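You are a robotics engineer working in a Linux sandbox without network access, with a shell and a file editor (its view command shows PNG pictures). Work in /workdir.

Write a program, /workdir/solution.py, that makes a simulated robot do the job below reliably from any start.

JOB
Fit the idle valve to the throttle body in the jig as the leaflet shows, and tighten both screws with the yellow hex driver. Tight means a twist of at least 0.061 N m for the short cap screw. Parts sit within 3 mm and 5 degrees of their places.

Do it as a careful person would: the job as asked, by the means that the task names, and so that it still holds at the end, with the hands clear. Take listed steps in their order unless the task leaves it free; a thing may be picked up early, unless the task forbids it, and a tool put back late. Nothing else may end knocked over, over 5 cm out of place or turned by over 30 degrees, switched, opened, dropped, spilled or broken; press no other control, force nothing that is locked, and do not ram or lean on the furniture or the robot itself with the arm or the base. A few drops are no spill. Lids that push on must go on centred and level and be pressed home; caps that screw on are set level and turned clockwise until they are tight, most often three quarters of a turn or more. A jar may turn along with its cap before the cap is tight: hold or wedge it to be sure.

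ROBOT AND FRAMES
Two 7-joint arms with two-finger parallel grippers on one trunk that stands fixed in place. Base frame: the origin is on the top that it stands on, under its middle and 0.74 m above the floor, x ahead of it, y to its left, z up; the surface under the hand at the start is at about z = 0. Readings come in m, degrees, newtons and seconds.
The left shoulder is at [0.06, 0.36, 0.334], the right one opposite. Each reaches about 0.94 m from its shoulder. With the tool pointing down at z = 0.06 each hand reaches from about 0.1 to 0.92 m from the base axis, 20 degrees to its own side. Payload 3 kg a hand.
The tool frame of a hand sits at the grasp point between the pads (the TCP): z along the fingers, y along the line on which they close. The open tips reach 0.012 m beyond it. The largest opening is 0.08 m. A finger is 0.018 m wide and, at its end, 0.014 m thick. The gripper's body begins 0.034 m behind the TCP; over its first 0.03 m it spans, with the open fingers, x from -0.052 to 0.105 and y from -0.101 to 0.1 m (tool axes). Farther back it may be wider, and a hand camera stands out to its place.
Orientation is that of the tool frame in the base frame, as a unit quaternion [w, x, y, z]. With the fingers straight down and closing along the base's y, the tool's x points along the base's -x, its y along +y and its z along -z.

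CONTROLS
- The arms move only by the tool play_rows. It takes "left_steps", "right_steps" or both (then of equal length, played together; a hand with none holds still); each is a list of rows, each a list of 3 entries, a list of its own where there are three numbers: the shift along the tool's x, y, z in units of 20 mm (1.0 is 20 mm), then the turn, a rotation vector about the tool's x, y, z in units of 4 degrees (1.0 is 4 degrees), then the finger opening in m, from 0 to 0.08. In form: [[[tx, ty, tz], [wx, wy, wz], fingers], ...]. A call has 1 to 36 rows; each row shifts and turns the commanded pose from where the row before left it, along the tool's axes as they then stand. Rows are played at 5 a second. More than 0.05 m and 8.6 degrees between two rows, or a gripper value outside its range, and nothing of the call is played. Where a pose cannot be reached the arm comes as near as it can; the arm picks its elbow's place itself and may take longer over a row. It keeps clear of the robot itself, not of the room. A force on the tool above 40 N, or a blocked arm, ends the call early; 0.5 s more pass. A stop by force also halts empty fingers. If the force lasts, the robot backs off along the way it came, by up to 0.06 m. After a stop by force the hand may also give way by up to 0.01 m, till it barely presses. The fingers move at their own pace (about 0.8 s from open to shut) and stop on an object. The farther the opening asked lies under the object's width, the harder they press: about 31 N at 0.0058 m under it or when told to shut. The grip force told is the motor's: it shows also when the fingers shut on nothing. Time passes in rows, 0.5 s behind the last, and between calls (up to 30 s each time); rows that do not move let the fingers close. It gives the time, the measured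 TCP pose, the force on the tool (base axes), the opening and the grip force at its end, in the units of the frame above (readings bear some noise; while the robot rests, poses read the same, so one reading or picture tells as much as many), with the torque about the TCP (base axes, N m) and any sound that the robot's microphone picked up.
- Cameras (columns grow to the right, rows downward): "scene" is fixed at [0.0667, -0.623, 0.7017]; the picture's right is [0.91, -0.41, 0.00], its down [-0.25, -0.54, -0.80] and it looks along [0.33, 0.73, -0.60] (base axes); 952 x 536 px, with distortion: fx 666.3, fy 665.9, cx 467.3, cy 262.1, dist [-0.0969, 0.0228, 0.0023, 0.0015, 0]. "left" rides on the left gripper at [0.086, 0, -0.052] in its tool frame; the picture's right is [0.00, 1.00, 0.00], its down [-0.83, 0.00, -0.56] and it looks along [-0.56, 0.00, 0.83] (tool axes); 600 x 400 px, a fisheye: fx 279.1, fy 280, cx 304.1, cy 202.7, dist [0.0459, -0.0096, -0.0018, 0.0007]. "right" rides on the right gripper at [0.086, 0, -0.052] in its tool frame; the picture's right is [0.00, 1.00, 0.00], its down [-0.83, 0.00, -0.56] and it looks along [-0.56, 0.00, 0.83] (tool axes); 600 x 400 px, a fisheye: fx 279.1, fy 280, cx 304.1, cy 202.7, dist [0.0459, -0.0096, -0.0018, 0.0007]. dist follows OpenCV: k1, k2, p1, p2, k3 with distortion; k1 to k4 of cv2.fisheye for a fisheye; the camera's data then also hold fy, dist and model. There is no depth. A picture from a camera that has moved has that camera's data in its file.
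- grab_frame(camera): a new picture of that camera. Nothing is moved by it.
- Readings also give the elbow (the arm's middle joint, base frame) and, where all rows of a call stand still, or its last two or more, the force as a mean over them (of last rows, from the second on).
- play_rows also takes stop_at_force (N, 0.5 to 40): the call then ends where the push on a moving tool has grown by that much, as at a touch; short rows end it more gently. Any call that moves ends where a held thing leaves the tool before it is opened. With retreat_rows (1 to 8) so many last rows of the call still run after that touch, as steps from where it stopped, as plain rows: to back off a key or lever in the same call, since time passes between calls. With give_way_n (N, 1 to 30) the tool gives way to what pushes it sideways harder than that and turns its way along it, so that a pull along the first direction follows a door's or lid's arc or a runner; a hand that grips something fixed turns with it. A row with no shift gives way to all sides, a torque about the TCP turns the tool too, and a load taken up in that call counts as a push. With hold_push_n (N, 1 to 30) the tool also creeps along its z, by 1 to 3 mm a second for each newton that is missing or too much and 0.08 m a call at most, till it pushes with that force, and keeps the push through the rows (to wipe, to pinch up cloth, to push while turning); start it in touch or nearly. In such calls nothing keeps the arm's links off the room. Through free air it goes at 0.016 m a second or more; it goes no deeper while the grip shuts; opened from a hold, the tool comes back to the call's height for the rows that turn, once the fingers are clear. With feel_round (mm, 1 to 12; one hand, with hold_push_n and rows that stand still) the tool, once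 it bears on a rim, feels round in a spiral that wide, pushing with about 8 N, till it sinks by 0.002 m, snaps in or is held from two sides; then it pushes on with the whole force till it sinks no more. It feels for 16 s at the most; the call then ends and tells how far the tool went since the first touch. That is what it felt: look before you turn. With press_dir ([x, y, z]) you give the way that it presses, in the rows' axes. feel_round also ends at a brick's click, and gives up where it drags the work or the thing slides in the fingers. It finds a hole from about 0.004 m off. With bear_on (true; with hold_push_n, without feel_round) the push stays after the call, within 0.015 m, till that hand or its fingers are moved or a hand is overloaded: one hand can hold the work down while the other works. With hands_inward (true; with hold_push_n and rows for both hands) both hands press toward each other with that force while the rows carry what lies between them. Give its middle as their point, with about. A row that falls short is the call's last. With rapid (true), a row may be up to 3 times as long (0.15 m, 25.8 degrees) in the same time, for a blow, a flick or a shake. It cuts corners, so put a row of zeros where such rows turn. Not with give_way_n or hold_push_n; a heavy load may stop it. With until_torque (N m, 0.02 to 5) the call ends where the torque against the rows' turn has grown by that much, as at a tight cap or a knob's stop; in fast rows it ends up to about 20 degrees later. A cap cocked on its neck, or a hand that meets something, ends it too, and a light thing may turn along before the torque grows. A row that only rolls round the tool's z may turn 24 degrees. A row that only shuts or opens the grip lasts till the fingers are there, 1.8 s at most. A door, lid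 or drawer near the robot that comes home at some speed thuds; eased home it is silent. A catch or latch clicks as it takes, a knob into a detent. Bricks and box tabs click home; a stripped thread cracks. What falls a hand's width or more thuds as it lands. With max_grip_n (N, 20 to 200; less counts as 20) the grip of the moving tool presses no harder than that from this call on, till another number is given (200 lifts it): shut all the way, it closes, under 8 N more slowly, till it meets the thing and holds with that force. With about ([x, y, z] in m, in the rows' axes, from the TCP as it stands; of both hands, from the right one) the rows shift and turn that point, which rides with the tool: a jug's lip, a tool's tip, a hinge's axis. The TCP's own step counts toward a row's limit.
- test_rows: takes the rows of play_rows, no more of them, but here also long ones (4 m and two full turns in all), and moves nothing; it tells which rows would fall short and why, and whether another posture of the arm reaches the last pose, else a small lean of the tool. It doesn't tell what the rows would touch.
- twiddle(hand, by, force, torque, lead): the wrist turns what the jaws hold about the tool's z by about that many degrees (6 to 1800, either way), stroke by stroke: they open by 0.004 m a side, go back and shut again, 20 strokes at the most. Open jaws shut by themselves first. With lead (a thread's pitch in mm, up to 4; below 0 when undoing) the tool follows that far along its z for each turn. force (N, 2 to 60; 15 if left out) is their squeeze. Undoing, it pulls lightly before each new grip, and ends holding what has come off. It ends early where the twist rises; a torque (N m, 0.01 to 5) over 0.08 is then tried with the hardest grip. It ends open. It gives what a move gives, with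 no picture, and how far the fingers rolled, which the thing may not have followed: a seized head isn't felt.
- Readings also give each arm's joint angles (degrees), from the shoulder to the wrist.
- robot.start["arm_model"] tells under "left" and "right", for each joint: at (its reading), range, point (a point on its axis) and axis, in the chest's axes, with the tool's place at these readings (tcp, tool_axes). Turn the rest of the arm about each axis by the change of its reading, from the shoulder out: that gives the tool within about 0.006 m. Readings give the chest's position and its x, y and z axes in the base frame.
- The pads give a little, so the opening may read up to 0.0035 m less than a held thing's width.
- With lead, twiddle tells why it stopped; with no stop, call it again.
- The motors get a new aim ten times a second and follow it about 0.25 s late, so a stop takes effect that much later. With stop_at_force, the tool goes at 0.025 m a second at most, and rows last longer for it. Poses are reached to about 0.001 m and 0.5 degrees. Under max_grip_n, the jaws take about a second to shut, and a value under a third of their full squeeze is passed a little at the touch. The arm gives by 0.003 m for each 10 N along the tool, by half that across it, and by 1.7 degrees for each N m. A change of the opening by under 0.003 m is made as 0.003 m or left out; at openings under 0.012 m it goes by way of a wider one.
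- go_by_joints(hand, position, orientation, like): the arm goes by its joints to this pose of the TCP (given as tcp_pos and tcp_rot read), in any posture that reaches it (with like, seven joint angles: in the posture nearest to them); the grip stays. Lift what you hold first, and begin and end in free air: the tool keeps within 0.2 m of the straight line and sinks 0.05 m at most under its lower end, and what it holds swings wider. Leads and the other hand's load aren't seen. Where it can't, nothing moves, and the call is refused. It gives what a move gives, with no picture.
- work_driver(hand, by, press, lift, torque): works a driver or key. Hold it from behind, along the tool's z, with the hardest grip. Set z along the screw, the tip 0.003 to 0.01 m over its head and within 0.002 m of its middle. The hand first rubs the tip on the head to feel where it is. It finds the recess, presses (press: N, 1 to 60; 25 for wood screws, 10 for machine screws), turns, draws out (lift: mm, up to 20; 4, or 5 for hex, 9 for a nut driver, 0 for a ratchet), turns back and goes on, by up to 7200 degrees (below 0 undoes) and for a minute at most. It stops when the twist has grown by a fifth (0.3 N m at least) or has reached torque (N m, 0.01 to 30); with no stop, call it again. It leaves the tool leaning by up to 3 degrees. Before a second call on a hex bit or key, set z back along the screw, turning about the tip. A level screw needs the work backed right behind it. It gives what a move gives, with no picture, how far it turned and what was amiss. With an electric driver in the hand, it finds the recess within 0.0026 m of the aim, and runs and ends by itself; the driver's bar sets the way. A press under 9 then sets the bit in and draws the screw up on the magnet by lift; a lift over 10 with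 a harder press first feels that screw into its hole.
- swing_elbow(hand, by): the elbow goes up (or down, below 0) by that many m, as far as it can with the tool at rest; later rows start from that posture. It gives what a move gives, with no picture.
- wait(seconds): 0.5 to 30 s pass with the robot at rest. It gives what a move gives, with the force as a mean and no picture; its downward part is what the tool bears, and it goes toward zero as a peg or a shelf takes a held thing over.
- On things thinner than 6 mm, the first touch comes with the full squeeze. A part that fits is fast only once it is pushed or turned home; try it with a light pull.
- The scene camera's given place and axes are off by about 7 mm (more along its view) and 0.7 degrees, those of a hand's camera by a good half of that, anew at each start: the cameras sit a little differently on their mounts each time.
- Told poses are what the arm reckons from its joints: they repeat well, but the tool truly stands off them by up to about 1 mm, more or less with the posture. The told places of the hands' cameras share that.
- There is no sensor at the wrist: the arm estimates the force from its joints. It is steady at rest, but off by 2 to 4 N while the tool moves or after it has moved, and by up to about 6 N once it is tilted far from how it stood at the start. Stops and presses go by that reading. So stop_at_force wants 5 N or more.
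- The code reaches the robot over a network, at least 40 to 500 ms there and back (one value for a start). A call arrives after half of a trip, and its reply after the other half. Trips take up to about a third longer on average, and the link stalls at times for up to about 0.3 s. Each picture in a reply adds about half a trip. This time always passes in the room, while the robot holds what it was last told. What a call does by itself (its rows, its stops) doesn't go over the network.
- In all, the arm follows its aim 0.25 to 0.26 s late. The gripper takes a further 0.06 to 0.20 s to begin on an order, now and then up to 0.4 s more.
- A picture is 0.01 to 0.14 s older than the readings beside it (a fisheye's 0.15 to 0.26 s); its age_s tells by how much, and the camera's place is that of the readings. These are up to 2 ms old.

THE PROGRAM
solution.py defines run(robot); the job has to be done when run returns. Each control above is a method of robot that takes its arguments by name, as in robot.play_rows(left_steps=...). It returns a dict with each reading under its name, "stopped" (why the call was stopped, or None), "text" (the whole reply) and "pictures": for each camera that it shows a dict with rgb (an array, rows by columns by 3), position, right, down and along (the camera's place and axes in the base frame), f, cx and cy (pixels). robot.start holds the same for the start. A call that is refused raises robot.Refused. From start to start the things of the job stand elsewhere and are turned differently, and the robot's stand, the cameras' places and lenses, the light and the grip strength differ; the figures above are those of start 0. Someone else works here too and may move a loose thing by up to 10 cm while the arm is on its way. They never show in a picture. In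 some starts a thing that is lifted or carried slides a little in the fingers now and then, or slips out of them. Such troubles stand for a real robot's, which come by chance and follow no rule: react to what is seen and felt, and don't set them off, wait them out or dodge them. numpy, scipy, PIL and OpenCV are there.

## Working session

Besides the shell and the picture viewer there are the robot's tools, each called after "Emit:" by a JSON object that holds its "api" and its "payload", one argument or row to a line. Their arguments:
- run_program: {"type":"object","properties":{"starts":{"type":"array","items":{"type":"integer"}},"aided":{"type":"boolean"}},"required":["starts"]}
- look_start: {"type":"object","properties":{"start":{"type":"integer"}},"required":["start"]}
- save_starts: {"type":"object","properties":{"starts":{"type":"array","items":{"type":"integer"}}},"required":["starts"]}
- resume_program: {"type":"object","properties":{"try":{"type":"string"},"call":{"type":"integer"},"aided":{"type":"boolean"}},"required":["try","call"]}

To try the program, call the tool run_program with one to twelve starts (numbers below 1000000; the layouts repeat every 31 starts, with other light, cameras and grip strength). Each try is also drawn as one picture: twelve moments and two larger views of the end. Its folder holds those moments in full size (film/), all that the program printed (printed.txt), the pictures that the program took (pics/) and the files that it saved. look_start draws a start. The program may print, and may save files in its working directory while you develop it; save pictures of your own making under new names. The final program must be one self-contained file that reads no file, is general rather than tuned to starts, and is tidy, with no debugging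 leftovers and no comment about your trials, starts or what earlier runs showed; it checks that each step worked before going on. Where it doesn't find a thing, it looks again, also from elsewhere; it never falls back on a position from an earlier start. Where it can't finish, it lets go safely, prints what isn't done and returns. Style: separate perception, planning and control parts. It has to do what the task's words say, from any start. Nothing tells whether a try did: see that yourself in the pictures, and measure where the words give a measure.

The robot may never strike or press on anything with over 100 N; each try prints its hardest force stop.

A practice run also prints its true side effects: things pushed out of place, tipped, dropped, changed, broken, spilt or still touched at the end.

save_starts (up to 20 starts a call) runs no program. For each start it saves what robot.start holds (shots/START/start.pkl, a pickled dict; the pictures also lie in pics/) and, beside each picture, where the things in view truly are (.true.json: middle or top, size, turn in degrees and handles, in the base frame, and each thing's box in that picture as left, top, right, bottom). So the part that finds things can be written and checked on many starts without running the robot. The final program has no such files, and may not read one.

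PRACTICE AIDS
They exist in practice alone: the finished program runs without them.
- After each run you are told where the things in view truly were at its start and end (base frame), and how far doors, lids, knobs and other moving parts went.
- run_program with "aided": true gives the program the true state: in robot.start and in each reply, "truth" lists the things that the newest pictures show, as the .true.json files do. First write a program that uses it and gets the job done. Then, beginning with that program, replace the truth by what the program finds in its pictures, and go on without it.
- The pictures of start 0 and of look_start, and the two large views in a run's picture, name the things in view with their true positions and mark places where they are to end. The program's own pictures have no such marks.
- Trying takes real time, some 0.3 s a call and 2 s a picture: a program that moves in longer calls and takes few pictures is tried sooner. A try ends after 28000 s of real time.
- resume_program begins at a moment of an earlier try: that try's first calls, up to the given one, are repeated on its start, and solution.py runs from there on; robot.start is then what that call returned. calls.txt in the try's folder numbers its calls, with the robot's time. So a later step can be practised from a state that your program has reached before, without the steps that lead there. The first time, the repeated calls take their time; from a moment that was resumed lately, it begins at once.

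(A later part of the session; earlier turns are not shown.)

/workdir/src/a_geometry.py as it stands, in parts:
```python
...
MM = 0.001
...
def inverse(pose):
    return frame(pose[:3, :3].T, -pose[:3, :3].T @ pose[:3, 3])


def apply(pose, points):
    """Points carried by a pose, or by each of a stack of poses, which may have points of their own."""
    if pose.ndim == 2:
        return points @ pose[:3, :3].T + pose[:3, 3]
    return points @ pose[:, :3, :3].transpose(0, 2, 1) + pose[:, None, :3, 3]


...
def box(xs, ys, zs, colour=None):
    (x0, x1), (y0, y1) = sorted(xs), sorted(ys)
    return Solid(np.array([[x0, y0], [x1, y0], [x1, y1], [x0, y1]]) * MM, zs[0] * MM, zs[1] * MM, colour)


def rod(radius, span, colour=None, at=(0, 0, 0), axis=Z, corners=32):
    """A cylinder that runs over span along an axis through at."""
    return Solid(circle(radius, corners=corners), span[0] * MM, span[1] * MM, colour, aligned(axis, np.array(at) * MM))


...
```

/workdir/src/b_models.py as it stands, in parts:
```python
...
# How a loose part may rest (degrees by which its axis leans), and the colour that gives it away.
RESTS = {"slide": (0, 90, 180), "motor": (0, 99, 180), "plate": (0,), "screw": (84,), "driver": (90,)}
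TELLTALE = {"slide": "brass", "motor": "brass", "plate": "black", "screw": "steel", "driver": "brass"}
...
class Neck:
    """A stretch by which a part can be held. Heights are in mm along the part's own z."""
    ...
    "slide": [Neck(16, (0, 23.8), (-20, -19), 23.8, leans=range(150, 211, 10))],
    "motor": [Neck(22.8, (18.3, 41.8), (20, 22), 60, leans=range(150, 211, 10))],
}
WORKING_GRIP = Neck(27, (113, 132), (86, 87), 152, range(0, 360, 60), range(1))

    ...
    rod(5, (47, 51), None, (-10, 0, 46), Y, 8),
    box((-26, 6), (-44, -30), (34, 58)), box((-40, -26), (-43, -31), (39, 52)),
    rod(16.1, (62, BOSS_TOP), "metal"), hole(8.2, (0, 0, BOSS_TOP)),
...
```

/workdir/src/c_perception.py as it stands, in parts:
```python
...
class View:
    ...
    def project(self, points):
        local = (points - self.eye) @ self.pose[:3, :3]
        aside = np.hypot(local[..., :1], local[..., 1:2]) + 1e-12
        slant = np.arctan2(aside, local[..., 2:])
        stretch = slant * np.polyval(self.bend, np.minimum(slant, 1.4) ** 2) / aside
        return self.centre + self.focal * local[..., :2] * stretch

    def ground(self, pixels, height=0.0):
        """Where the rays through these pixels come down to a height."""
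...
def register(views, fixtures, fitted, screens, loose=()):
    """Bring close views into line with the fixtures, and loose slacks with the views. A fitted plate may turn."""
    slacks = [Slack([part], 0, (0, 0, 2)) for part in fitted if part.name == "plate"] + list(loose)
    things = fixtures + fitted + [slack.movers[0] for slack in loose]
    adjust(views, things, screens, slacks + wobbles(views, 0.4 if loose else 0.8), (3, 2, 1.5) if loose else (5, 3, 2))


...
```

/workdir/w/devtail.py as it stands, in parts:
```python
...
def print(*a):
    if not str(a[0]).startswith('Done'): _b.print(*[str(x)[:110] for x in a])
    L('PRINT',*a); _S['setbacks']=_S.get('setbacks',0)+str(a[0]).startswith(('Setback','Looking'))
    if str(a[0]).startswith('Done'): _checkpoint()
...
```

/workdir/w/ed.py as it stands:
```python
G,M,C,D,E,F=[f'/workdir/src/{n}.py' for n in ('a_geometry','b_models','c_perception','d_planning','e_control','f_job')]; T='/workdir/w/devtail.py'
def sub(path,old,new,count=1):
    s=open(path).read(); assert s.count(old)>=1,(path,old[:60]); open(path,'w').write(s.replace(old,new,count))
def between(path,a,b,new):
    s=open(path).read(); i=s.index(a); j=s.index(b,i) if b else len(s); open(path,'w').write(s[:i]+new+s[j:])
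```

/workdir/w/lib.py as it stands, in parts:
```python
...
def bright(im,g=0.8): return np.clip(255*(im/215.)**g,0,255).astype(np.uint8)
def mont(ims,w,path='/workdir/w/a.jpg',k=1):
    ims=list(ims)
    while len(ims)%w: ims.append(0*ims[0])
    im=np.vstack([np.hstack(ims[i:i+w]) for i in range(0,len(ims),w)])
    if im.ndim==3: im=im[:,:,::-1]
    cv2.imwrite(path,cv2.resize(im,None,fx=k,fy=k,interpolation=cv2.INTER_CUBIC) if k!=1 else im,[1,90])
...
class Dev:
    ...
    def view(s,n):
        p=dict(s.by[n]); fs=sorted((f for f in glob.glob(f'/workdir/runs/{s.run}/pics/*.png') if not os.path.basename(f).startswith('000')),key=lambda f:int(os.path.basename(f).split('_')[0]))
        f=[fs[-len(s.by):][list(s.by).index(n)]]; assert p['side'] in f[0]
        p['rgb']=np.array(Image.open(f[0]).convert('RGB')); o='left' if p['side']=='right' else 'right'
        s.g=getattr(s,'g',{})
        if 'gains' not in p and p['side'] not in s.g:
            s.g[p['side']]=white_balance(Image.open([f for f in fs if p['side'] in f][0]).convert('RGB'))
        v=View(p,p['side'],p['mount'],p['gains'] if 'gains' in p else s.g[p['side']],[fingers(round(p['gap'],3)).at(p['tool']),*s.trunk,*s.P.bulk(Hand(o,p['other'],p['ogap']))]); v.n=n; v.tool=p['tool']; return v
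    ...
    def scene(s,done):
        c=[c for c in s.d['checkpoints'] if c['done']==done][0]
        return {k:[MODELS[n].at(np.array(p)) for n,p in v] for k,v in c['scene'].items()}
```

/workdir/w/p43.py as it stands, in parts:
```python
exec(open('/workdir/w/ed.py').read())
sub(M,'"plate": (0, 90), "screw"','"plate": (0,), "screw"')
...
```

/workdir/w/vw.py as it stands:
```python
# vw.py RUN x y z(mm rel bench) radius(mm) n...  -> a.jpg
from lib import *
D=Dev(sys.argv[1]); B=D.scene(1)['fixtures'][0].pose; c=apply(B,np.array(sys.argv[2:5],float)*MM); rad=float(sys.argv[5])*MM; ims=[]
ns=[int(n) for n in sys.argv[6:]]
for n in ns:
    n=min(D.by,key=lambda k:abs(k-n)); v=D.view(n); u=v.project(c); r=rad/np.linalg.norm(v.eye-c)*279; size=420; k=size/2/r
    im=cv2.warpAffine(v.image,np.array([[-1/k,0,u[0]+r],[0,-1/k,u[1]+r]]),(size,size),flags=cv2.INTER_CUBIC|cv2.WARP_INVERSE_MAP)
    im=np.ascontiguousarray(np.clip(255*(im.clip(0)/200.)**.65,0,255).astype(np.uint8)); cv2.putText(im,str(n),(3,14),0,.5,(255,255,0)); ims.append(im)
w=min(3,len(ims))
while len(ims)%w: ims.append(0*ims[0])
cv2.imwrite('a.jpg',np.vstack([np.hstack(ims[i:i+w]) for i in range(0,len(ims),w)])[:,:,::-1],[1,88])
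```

```bash
cd /workdir && cat w/devtail.py; cat w/mc.py; cat w/lg.sh; nproc; ls runs | tail -40 | tr '\n' ' '
```

```text
# ---- development logging (not part of the final program) ----
import time as _time, pickle as _pickle, builtins as _b, traceback as _tb
_LOG=open('log.txt','w'); _S=dict(n=0,pic=0,link=None,job=None,views=[])
def L(*a):
    t=_S['link'].readings['t'] if _S['link'] else 0
    _LOG.write('[c%d t%.0f r%.0f] '%(_S['n'],t,_time.time()-_T0)+' '.join(str(x) for x in a)+'\n'); _LOG.flush()
_T0=_time.time()
def print(*a):
    if not str(a[0]).startswith('Done'): _b.print(*[str(x)[:110] for x in a])
    L('PRINT',*a); _S['setbacks']=_S.get('setbacks',0)+str(a[0]).startswith(('Setback','Looking'))
    if str(a[0]).startswith('Done'): _checkpoint()
def _checkpoint():
    j=_S['job']; _S['done']=_S.get('done',0)+1
    _S.setdefault('checkpoints',[]).append(dict(n=_S['n'],done=_S['done'],mounts={k:v.tolist() for k,v in j.scout.mounts.items()},scene={k:[(t.name,t.pose.tolist()) for t in getattr(j.scene,k)] for k in ('fixtures','others','loose','fitted')}))
np.set_printoptions(precision=2,suppress=True,linewidth=220)
def _p6(T): return np.r_[T[:3,3]*1000,np.degrees(Rotation.from_matrix(T[:3,:3]).as_rotvec())].round(2)
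def _rel(T):
    f=_S['job'].scene.fixtures; T=inverse(f[0].pose)@T if f else T
    return '%s ax%s x%.0f'%((T[:3,3]*1000).round(2),np.degrees(T[:3,2]).round(1),np.degrees(np.arctan2(T[1,0],T[0,0])))
def _wrap(owner,name,after):
    old=owner[name] if isinstance(owner,dict) else getattr(owner,name)
    def new(*a,**k):
        t0=_time.time(); r=old(*a,**k)
        try: after(r,_time.time()-t0,*a,**k)
        except Exception: L('LOGERR',_tb.format_exc()[-400:])
        return r
    if isinstance(owner,dict): owner[name]=new
    else: setattr(owner,name,new)
def _call(r,dt,self,control,**k):
    _S['n']+=1; _S['link']=self
    if r and 'asked' not in r: L('STOP',control,r[:300])
    _S['late']=_time.time()-_T0>_S.get('cap',3200) or _S.get('setbacks',0)>_S.get('most',18)
_wrap(Link,'call',_call)
_oldcall=Link.call
def _capped(self,*a,**k):
    if _S.get('late'): raise SystemError('dev cap')
    return _oldcall(self,*a,**k)
Link.call=_capped
def _sinit(self,*a): Exception.__init__(self,*a); L('  raised',str(a[0])[:200])
Setback.__init__=_sinit
_oldhop=Arm.hop
def _hop(self,pose,posture):
    try: _oldhop(self,pose,posture)
    except Refusal: L('REFUSED',self.side,np.degrees(self.hand.posture).round(1).tolist(),np.degrees(posture).round(1).tolist(),'other',np.degrees(_S['job'].crew.other(self.side).hand.posture).round().tolist(),(self.pose[:3,3]*1000).round(),(pose[:3,3]*1000).round()); raise
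Arm.hop=_hop
def _pic(r,dt,self,camera): _S['n']+=1; _S['pic']+=1; _S['last']=r
_wrap(Link,'picture',_pic)
def _snap(v,dt,self,arm):
    v.n=_S['n']; p=dict(_S['last']); p.pop('rgb')
    _S['views'].append(dict(p,n=v.n,side=arm.side,tool=arm.pose,gap=arm.gap,mount=self.mounts[arm.side],gains=self.gains[arm.side],other=self.crew.other(arm.side).hand.posture,ogap=self.crew.other(arm.side).gap))
_wrap(Scout,'snap',_snap)
def _tile(v,things,ctr,rad,size=300):
    u=v.project(ctr); r=rad/np.linalg.norm(v.eye-ctr)*279; k=size/2/r
    im=cv2.warpAffine(v.image,np.array([[-1/k,0,u[0]+r],[0,-1/k,u[1]+r]]),(size,size),flags=cv2.INTER_CUBIC|cv2.WARP_INVERSE_MAP)
    im=np.ascontiguousarray(np.clip(255*(im.clip(0)/215.)**.75,0,255).astype(np.uint8))
    for j,t in enumerate(things):
        for q in (u+r-v.outline(t,[o for o in things if o is not t])[1])*k:
            if np.abs(q).max()<5000: cv2.circle(im,(int(round(q[0])),int(round(q[1]))),1,(255,0,0) if j==0 else (0,255,0),-1)
    cv2.putText(im,'%d%s'%(getattr(v,'n',0),v.side[0]),(3,14),0,.5,(255,255,0)); return im
def _save(tag,views,things,ctr,rad):
    cv2.imwrite('d%04d_%s.jpg'%(_S['n'],tag),np.hstack([_tile(v,things,ctr,rad) for v in views[:3]])[:,:,::-1],[1,88])
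def _dump(tag,**k):
    def enc(x):
        if isinstance(x,View): return ('view',x.n,x.pose)
        if isinstance(x,Thing): return ('thing',x.name,x.pose)
        if isinstance(x,(list,tuple)): return [enc(y) for y in x]
        return x
    _S.setdefault('dumps',[]).append(dict({a:enc(b) for a,b in k.items()},tag=tag,n=_S['n']))
def _held(r,dt,held,tool,views,fixtures,fitted,screens,doubt):
    L('held',held.name,'like %.2f'%r[1],'views',len(views),'at',_rel(r[0].pose),'change',_p6(inverse(held.pose)@r[0].pose),'%.1fs'%dt)
    _save('held_'+held.name,views,[r[0]]+fixtures+fitted,apply(r[0].pose,.006*Z),.04 if held.name!='screw' else .025); _dump('held',backdrop=_S['job'].scout.backdrop,held=held,found=r[0],tool=tool,views=views,things=fixtures+fitted+screens)
_wrap(globals(),'find_held',_held)
def _seated(r,dt,part,rise,views,fixtures,fitted,screens):
    L('seated',part.name,'like %.2f'%r[1],'at',_rel(r[0].pose),'%.1fs'%dt)
    _save('seat_'+part.name,views,[r[0]]+fixtures+fitted,r[0].middle,.04 if part.name!='driver' else .09); _dump('seated',part=part,found=r[0],views=views,things=fixtures+fitted+screens)
_wrap(globals(),'find_seated',_seated)
def _bore(r,dt,slide,views):
    ring=apply(slide.pose,np.column_stack([circle(5.8,corners=24),np.full(24,.0238)]))
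    L('in bore',r,[round(float(sample(v.tones['brass'],v.project(ring)).mean()),2) for v in views],'hole %.2f'%hole_seen(slide,views,[])); _save('bore',views,[slide],slide.middle+.012*Z,.03)
_wrap(globals(),'slide_in_bore',_bore)
def _exam(r,dt,model,spot,views,fixtures,screens,askew=False):
    if r[1] is None: return
    L('   examine',model.name,'askew'*askew,'%.2f'%r[0],((r[1].middle-fixtures[0].pose[:3,3])*1000).round(),'tilt %.0f'%angle(r[1].pose[:3,2],Z),len(views)); _S['ev']=views; _S['es']=screens
_wrap(globals(),'examine',_exam)
def _insp(r,dt,self,model,guess):
    if 'ev' not in _S: return
    L('inspect',model.name,r and _rel(r.pose),'%.0fs'%dt); _save('insp_'+model.name,_S['ev'],[r or guess],(r or guess).middle,.025+.5*model.bounds[1][2]*(model is not SCREW)); _dump('inspect',guess=guess,found=r,views=_S['ev'],things=_S['es'])
_wrap(Scout,'_inspect',_insp)
_wrap(Scout,'last_look',lambda r,dt,self,arm,part:L('last look',r*1000,'like %.2f'%_S.get('like',0)))
_wrap(globals(),'likeness',lambda r,dt,*a,**k:_S.update(like=float(np.max(r))))
_wrap(globals(),'agreement',lambda r,dt,*a:L('agreement %.2f'%r))
_wrap(globals(),'match_footprint',lambda r,dt,*a:L('footprint %.2f'%r[0],_p6(r[1])))
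_wrap(globals(),'hole_seen',lambda r,dt,*a:L('   hole %.2f'%r))
_wrap(Scout,'find_fixtures',lambda r,dt,self:L('bench',_p6(self.scene.bench),'mounts',[_p6(m) for m in self.mounts.values()],'leaflet',_p6(self.scene.others[0].pose),'%.0fs'%dt))
_wrap(Scout,'_take_stock',lambda r,dt,self,views:(L('stock',[(t.name,(t.middle*1000).round().tolist()) for t in self.scene.loose],'%.0fs'%dt),_dump('stock',views=views,things=self.scene.solid)))
def _plan(r,dt,self,part,*a):
    L('plan',part.name,r and (r.pick.side,'cost %.1f'%r.cost,'open %.0f'%(r.opening*1000),'grip',_p6(r.grip)[:3],'lean %.0f'%np.degrees(np.arctan2(-r.grip[0,2],-r.grip[2,2])),'tilt %.0f'%angle(r.pick.poses[1][:3,2],-Z),'pickcost %.1f'%r.pick.cost),'%.0fs'%dt)
_wrap(Fitter,'plan',_plan); _wrap(Fitter,'_plan_to_free',_plan)
_wrap(Fitter,'choose_seat',lambda r,dt,*a:L('seat',_rel(r[0].pose),'cost %.1f'%r[1].cost,'%.0fs'%dt))
_wrap(Crew,'travel',lambda r,dt,self,c:L('   travel',c.side,(c.poses[0][:3,3]*1000).round(),'cost %.1f'%c.cost,np.degrees(self.arms[c.side].hand.posture).round(),'off %.0f'%np.abs(np.degrees(self.arms[c.side].hand.posture-c.posture)).max(),'%.1fs'%dt))
def _where(a): return ('held '+_rel(a.held.pose) if a.load else 'tcp '+_rel(a.pose))+' err'+str((a.pose[:3,3]-a.aim[:3,3])*1000)+' F'+str(a._reading('contact_force'))+' gap %.1f'%(a.gap*1000)
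_wrap(Arm,'feel',lambda r,dt,self,*a,**k:L('  feel left %.1f'%(r*1000),'STOPPED' if self.link.readings['stopped'] else '',_where(self)))
_wrap(Arm,'grip',lambda r,dt,self,o:L('  grip %.1f -> %.1f'%(o*1000,self.gap*1000),self._reading('grip_force')))
_wrap(Arm,'roll',lambda r,dt,self,d,**k:L('  roll %.0f'%d,r,_where(self),'tw %.2f'%self.twisting,'J7 %.0f'%self._reading('joint angles')[6]))
_wrap(Arm,'move',lambda r,dt,self,*p,**k:L('  move',_where(self)) if self.load else None)
_wrap(Tightener,'_enter',lambda r,dt,self:L('entered yaw %.0f'%self.yaw,'nudge',self.nudge*1000,'top %.1f'%(self.head[2]*1000),'depth %.1f'%(self.depth*1000),'%.0fs'%dt))
_wrap(Tightener,'_line_up',lambda r,dt,self:L('lined up bias',self.bias*1000,'load',_p6(self.arm.load.pose)[:3],'screw',_rel(self.screw.pose)))
_wrap(Tightener,'_feel_head',lambda r,dt,self:L('felt head %.1f'%(self.head[2]*1000)))
_wrap(Tightener,'_proves_tight',lambda r,dt,self:L('proof',r,'head %.1f'%(self.head[2]*1000)))
def run(robot):
    job=_S['job']=Job(robot)
    try: _S.get('main',Job.run)(job)
    except SystemError: _b.print('DEV CAP')
    finally:
        L('END',_tb.format_exc()[-1500:]); _b.print('steps',_S.get('done'),'calls',_S['n'],'pics',_S['pic'],'t %.0f real %.0f'%(job.crew.link.readings['t'],_time.time()-_T0))
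        _pickle.dump(dict(views=_S['views'],dumps=_S.get('dumps',[]),checkpoints=_S.get('checkpoints'),start={k:v for k,v in robot.start.items() if k!='pictures'}),open('dev.pkl','wb'))
# Monte Carlo of dropped parts: python3 mc.py seed count names
from tr import *
class FakeLink:
    def __init__(s,st): s.readings=dict(st)
def setup(n,rng):
    st,B,F,leaf,parts,drv=world(n,rng); link=FakeLink(st); scene=Scene(); crew=Crew(link,scene)
    for side in SIDES:
        r=crew.rests[side]; link.readings[side+'_joint angles']=np.degrees(r.posture); link.readings[side+'_tcp_pos']=r.poses[0][:3,3]
        link.readings[side+'_tcp_rot']=np.roll(Rotation.from_matrix(r.poses[0][:3,:3]).as_quat(),1)
    scene.fixtures=F; scene.others=[leaf,drv]; scene.unknown=[]; scene.loose=parts
    scout=Scout(crew); return crew,scene,Fitter(crew,scout)
def seats_for(name,scene):
    B=scene.bench; order=['slide','motor','plate','screw','driver']; k=order.index(name)
    scene.fitted=[SLIDE.at(raised(B,.07)),MOTOR.at(raised(B,.0873)),PLATE.at(raised(B,.1054)@turn(Z,90))][:k]
    scene.loose=[p for p in scene.loose if order.index(p.name)>k]
    if name=='driver': scene.others=scene.others[:1]
    return {'slide':[Seat(raised(B,.07),.1015,.1015)],'motor':[Seat(raised(B,.0873),.1015)],'plate':[Seat(raised(B,.1054),.147,spins=range(90,360,180))],
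      'screw':[Seat(B@shift([0,y*.0241,.0975]),PLATE_TOP,PLATE_TOP) for y in (-1,1)],'driver':[Seat(B@STAND,STAND_TOP,spins=range(0,360,60))]}[name]
def drop(model,scene,crew,rng,rolling):
    solid=scene.solid+crew.trunk
    def free(p): return min(t.distance(p.shell(2*MM),.01).min() for t in solid)>-.0002 and p.middle[0]>.03
    def put(xy,lean,yaw):
        p=laid(model,np.r_[xy,floor_under(np.r_[xy,0][None],scene.fixtures)],lean,yaw)
        return p if free(p) or lean%180==0 and model is not PLATE else dropped(p,scene.fixtures)
    while True:
        xy=scene.bench[:2,3]+rng.normal(0,1,2)*([.1,.15] if rng.random()<.7 else [.05,.06]); yaw=rng.uniform(0,360)
        lean={'slide':90,'motor':99,'plate':0,'screw':84,'driver':90}[model.name]
        if model is SLIDE and rng.random()<.15: lean=rng.choice([0,180])
        p=put(xy,lean,yaw)
        if not free(p): continue
        if rolling and lean%180:
            w=unit(np.cross(Z,p.pose[:3,2]))[:2]
            for k in range(60):
                q=p.at(shift(np.r_[w*.0015,0])@p.pose)
                if not free(q): break
                if floor_under(q.middle[None],scene.fixtures)[0]<floor_under(p.middle[None],scene.fixtures)[0]: break
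                p=q
        return p
if __name__=='__main__':
    seed,count=int(sys.argv[1]),int(sys.argv[2]); names=sys.argv[3].split(','); import builtins; pr=builtins.print
    for k in (map(int,sys.argv[4].split(',')) if len(sys.argv)>4 else range(seed,seed+count)):
        rng=np.random.default_rng(k); n=int(rng.integers(31)); name=names[k%len(names)]; crew,scene,fit=setup(n,rng); seats=seats_for(name,scene)
        p=drop(MODELS[name],scene,crew,rng,k//len(names)%2); scene.loose.insert(0,p); t0=time.time(); builtins.print=lambda *a:None
        plan=fit.plan(p,NECKS[name],seats); how='direct'
        if not plan:
            try: plan=fit._plan_to_free(p); how='free'
            except Setback: how='NONE'
        if plan and how=='free' and not crew.planner.placing(crew.arms[plan.pick.side].hand,plan.grip,plan.opening-.004,plan.seats,fit._obstacles(crew.arms[plan.pick.side],p)): how='NOSEAT'
        if plan and crew.planner.route(crew.arms[plan.pick.side].hand.__class__(plan.pick.side,crew.arms[plan.pick.side].hand.posture,plan.opening),plan.pick.posture,crew.obstacles(plan.pick.side)) is None: how='NOROUTE'
        pr(k,n,name,how,plan and round(plan.cost,1),'rel',((p.middle-scene.bench[:3,3])*1000).round(),'abs',(p.middle[:2]*1000).round(),'ax',p.pose[:3,2].round(1),'%.0fs'%(time.time()-t0),flush=True)
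#!/bin/bash
grep -v "examine\|  move\|  feel\|  grip\|travel\|hole \|  roll\|entered\|footprint\|agreement\|  raised" /workdir/runs/$1/log.txt | cut -c1-${2:-190}
2
028_start47 029_start47 030_start32 030_start36 030_start39 030_start48 031_start48 032_start48 033_start32 033_start36 033_start39 033_start48 034_start48 035_start36 035_start39 035_start48 035_start57 036_start33 036_start40 036_start42 036_start76 037_start40 038_start40 039_start40 040_start7 041_start76 042_start76 043_start34 043_start37 043_start55 043_start71 044_start55 045_start102 045_start46 045_start50 045_start51 045_start56 045_start59 045_start61 045_start83 
```

```bash
cd /workdir/w && python3 ov.py 045_start56 -10 -40 46 60 48 51 81 && cp a.jpg b.jpg; python3 vw.py 045_start46 -135 119 8 30 319 321; ./lg.sh 045_start46 150 | sed -n '/screw/p' | head -30
```

```text
[c49 t75 r247] stock [('plate', [291.0, 74.0, 16.0]), ('motor', [285.0, -200.0, 30.0]), ('slide', [238.0, -77.0, 12.0]), ('screw', [388.0, -310.0, 3.0
[c185 t366 r588] inspect screw [  21.61 -191.28    2.32] ax[38.  42.4  6.5] x138 20s
[c185 t366 r607] plan screw ('right', 'cost 6.7', 'open 20', 'grip', array([11.17,  0.  , 20.73]), 'lean 56', 'tilt 27', 'pickcost 0.9') 19s
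[c207 t410 r649] held screw like 0.36 views 2 at [ -0.75 -25.12 121.92] ax[-0.2  0.2 57.3] x120 change [-0.06  0.47  0.32  0.1  -0.   -0.01] 1.2s
[c222 t435 r670] seated screw like 0.57 at [ -0.05 -24.08  98.05] ax[ 0.   0.1 57.3] x120 0.5s
[c226 t442 r697] inspect screw None 27s
[c226 t442 r697] PRINT Looking for the screw again.
[c257 t499 r750] stock [('screw', [244.0, -38.0, 3.0])] 13s
[c262 t516 r764] inspect screw [-112.34   77.4     1.89] ax[-22.7  52.4   4.4] x-157 14s
[c262 t516 r766] plan screw ('left', 'cost 6.3', 'open 20', 'grip', array([-20.2 ,   0.  ,  11.91]), 'lean -84', 'tilt 2', 'pickcost 1.3') 2s
[c277 t545 r784] PRINT Setback with the screw: it slipped out of the fingers
[c280 t550 r787] PRINT Looking for the screw again.
[c306 t585 r828] stock [('screw', [341.0, -151.0, 15.0])] 11s
[c315 t609 r851] inspect screw None 24s
[c321 t623 r863] inspect screw None 12s
[c326 t632 r874] inspect screw None 11s
[c326 t632 r874] PRINT Looking for the screw again.
[c356 t677 r921] stock [('screw', [57.0, -12.0, 3.0])] 12s
[c364 t697 r937] inspect screw None 16s
[c369 t707 r964] inspect screw None 27s
[c375 t726 r977] inspect screw None 13s
[c375 t726 r977] PRINT Looking for the screw again.
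[c449 t835 r1078] stock [('screw', [56.0, 3.0, 4.0])] 15s
[c455 t860 r1094] inspect screw None 17s
[c463 t875 r1107] inspect screw None 12s
[c468 t883 r1115] inspect screw None 8s
[c468 t883 r1115] PRINT Looking for the screw again.
[c537 t982 r1209] stock [('screw', [22.0, -51.0, 3.0])] 14s
[c543 t1005 r1224] inspect screw None 16s
[c553 t1022 r1238] inspect screw None 13s
```

View /workdir/w/b.jpg

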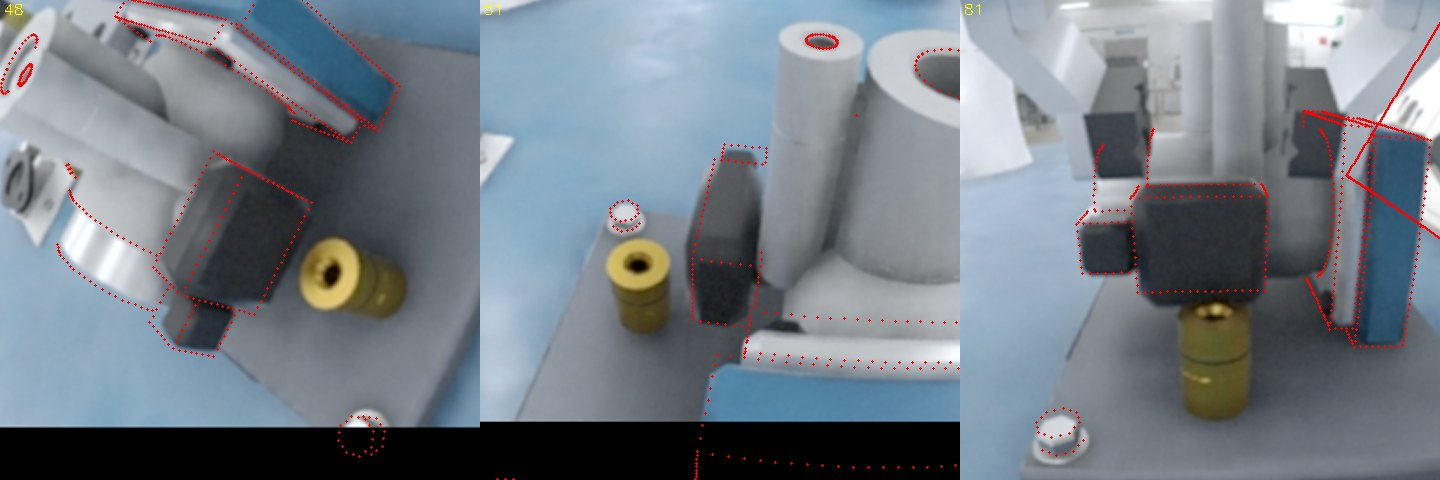

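View /workdir/w/a.jpg

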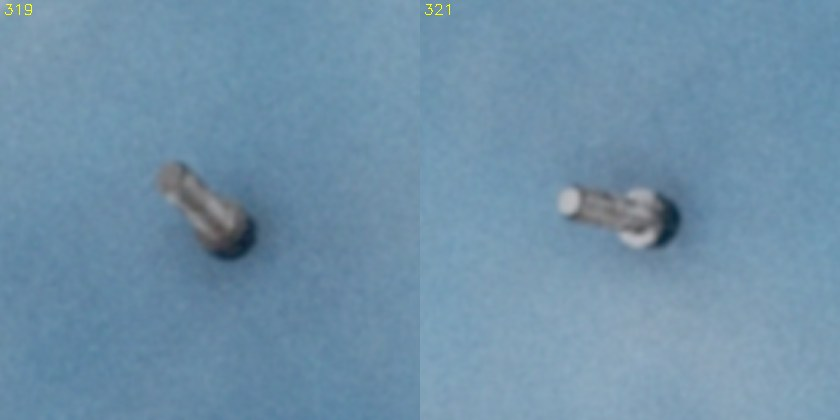

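```bash
cd /workdir/w && cat > e.py <<'EOF'
exec(open('/workdir/w/ed.py').read())
sub(M,'box((-26, 6), (-44, -30), (34, 58)), box','rod(16.5, (-44.5, -30), None, (-10, 0, 46), Y, 16), box')
sub(M,'"screw": (84,)','"screw": (84, 180)')
sub(M,'''    "motor": [Neck(22.8, (18.3, 41.8), (20, 22), 60, leans=range(150, 211, 10))],
''','''    "motor": [Neck(22.8, (18.3, 41.8), (20, 22), 60, leans=range(150, 211, 10))],
    "screw": [Neck(8.2, (15.8, 20.8), (-20, -19), 20.8, leans=range(150, 211, 10))],
''')
EOF
python3 e.py; python3 ov.py 045_start56 -10 -40 46 45 48 51 81; cp a.jpg b.jpg; python3 - <<'EOF'
from lib import *
D=Dev('045_start61'); sc=D.scene(1); B=sc['fixtures'][0].pose; Lf=sc['others'][0].pose
print(apply(inverse(B),apply(Lf,np.array([.09,-.209,0.]))))
print([n for n in D.by if 900<n<960])
EOF
```

```text
[ 0.193 -0.226  0.   ]
[905, 913, 923, 925, 932, 935, 941, 943, 945, 951, 953, 955, 957, 959]
```

View /workdir/w/b.jpg

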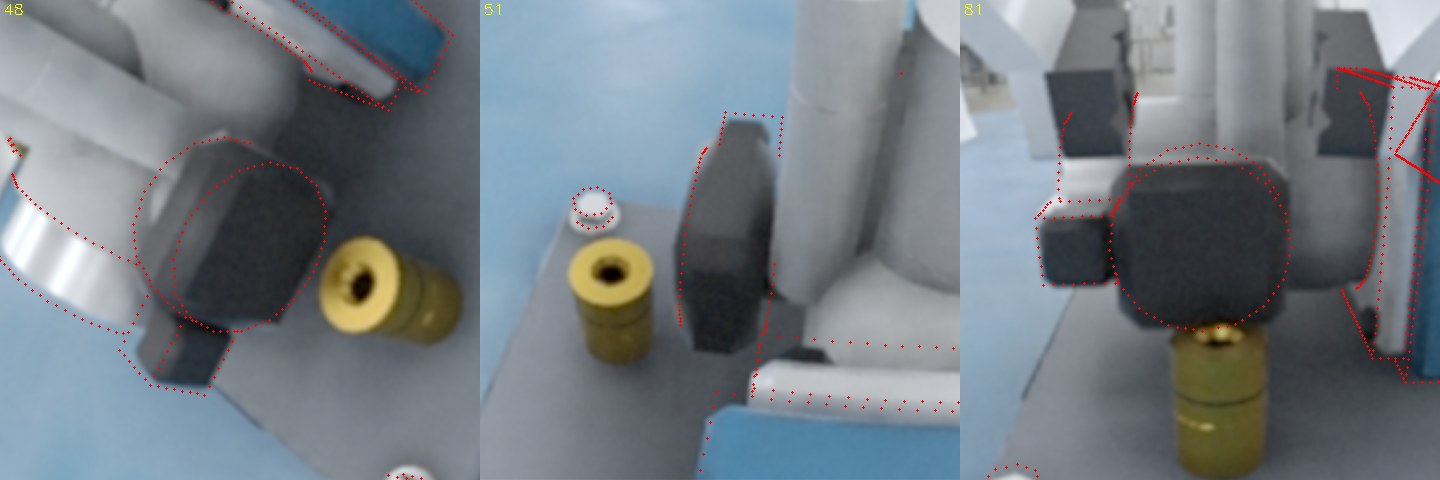

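```bash
cd /workdir/w && cat > e.py <<'EOF'
exec(open('/workdir/w/ed.py').read())
sub(M,'rod(16.5, (-44.5, -30), None, (-10, 0, 46), Y, 16), box','box((-26.5, 6.5), (-47, -30), (30.5, 61.5)), box')
EOF
python3 e.py; python3 ov.py 045_start61 193 -226 10 110 932 935 925
```

```text
(no output)
```

View /workdir/w/a.jpg

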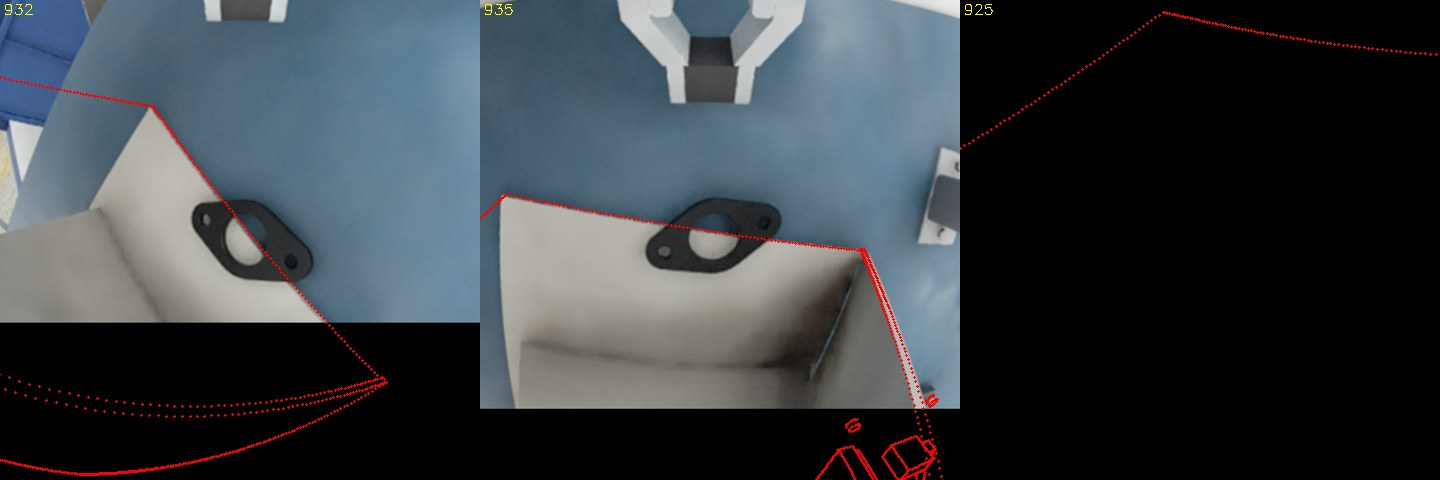

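```bash
cd /workdir/w && python3 - <<'EOF'
from lib import *
D=Dev('045_start61'); sc=D.scene(1); B=sc['fixtures'][0].pose; Lf=sc['others'][0].pose
c=apply(B,np.array([193,-226,10])*MM)
for n,pts in ((935,[(521-480,342),(650-480,362),(810-480,367),(810-480,378),(858-480,258),(505-480,196),(863-480,250)]),(932,[(100,208),(160,320),(152,106)])):
    v=D.view(n); register([v],sc['fixtures'],[],sc['others']); u=v.project(c); r=.11/np.linalg.norm(v.eye-c)*279; k=240/r
    for p in pts:
        px=u+r-np.array(p)/k
        print(n,p,[(apply(inverse(Lf),v.ground(px,h))*1000).round() for h in (0,.003)])
mont([bright(D.view(n).image) for n in (932,935)],2)
EOF
```

```text
935 (41, 342) [array([ 185., -121.,   -0.]), array([ 184., -124.,    3.])]
935 (170, 362) [array([ 109., -124.,   -0.]), array([ 110., -126.,    3.])]
935 (330, 367) [array([   4., -123.,   -0.]), array([   7., -125.,    3.])]
935 (330, 378) [array([  -0., -112.,   -0.]), array([   3., -115.,    3.])]
935 (378, 258) [array([   2., -204.,   -0.]), array([   5., -205.,    3.])]
935 (25, 196) [array([ 194., -208.,   -0.]), array([ 192., -209.,    3.])]
935 (383, 250) [array([   0., -209.,   -0.]), array([   3., -210.,    3.])]
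932 (100, 208) [array([ 184., -121.,   -0.]), array([ 181., -125.,    3.])]
932 (160, 320) [array([  92., -122.,   -0.]), array([  91., -126.,    3.])]
932 (152, 106) [array([ 194., -209.,   -0.]), array([ 190., -210.,    3.])]
```

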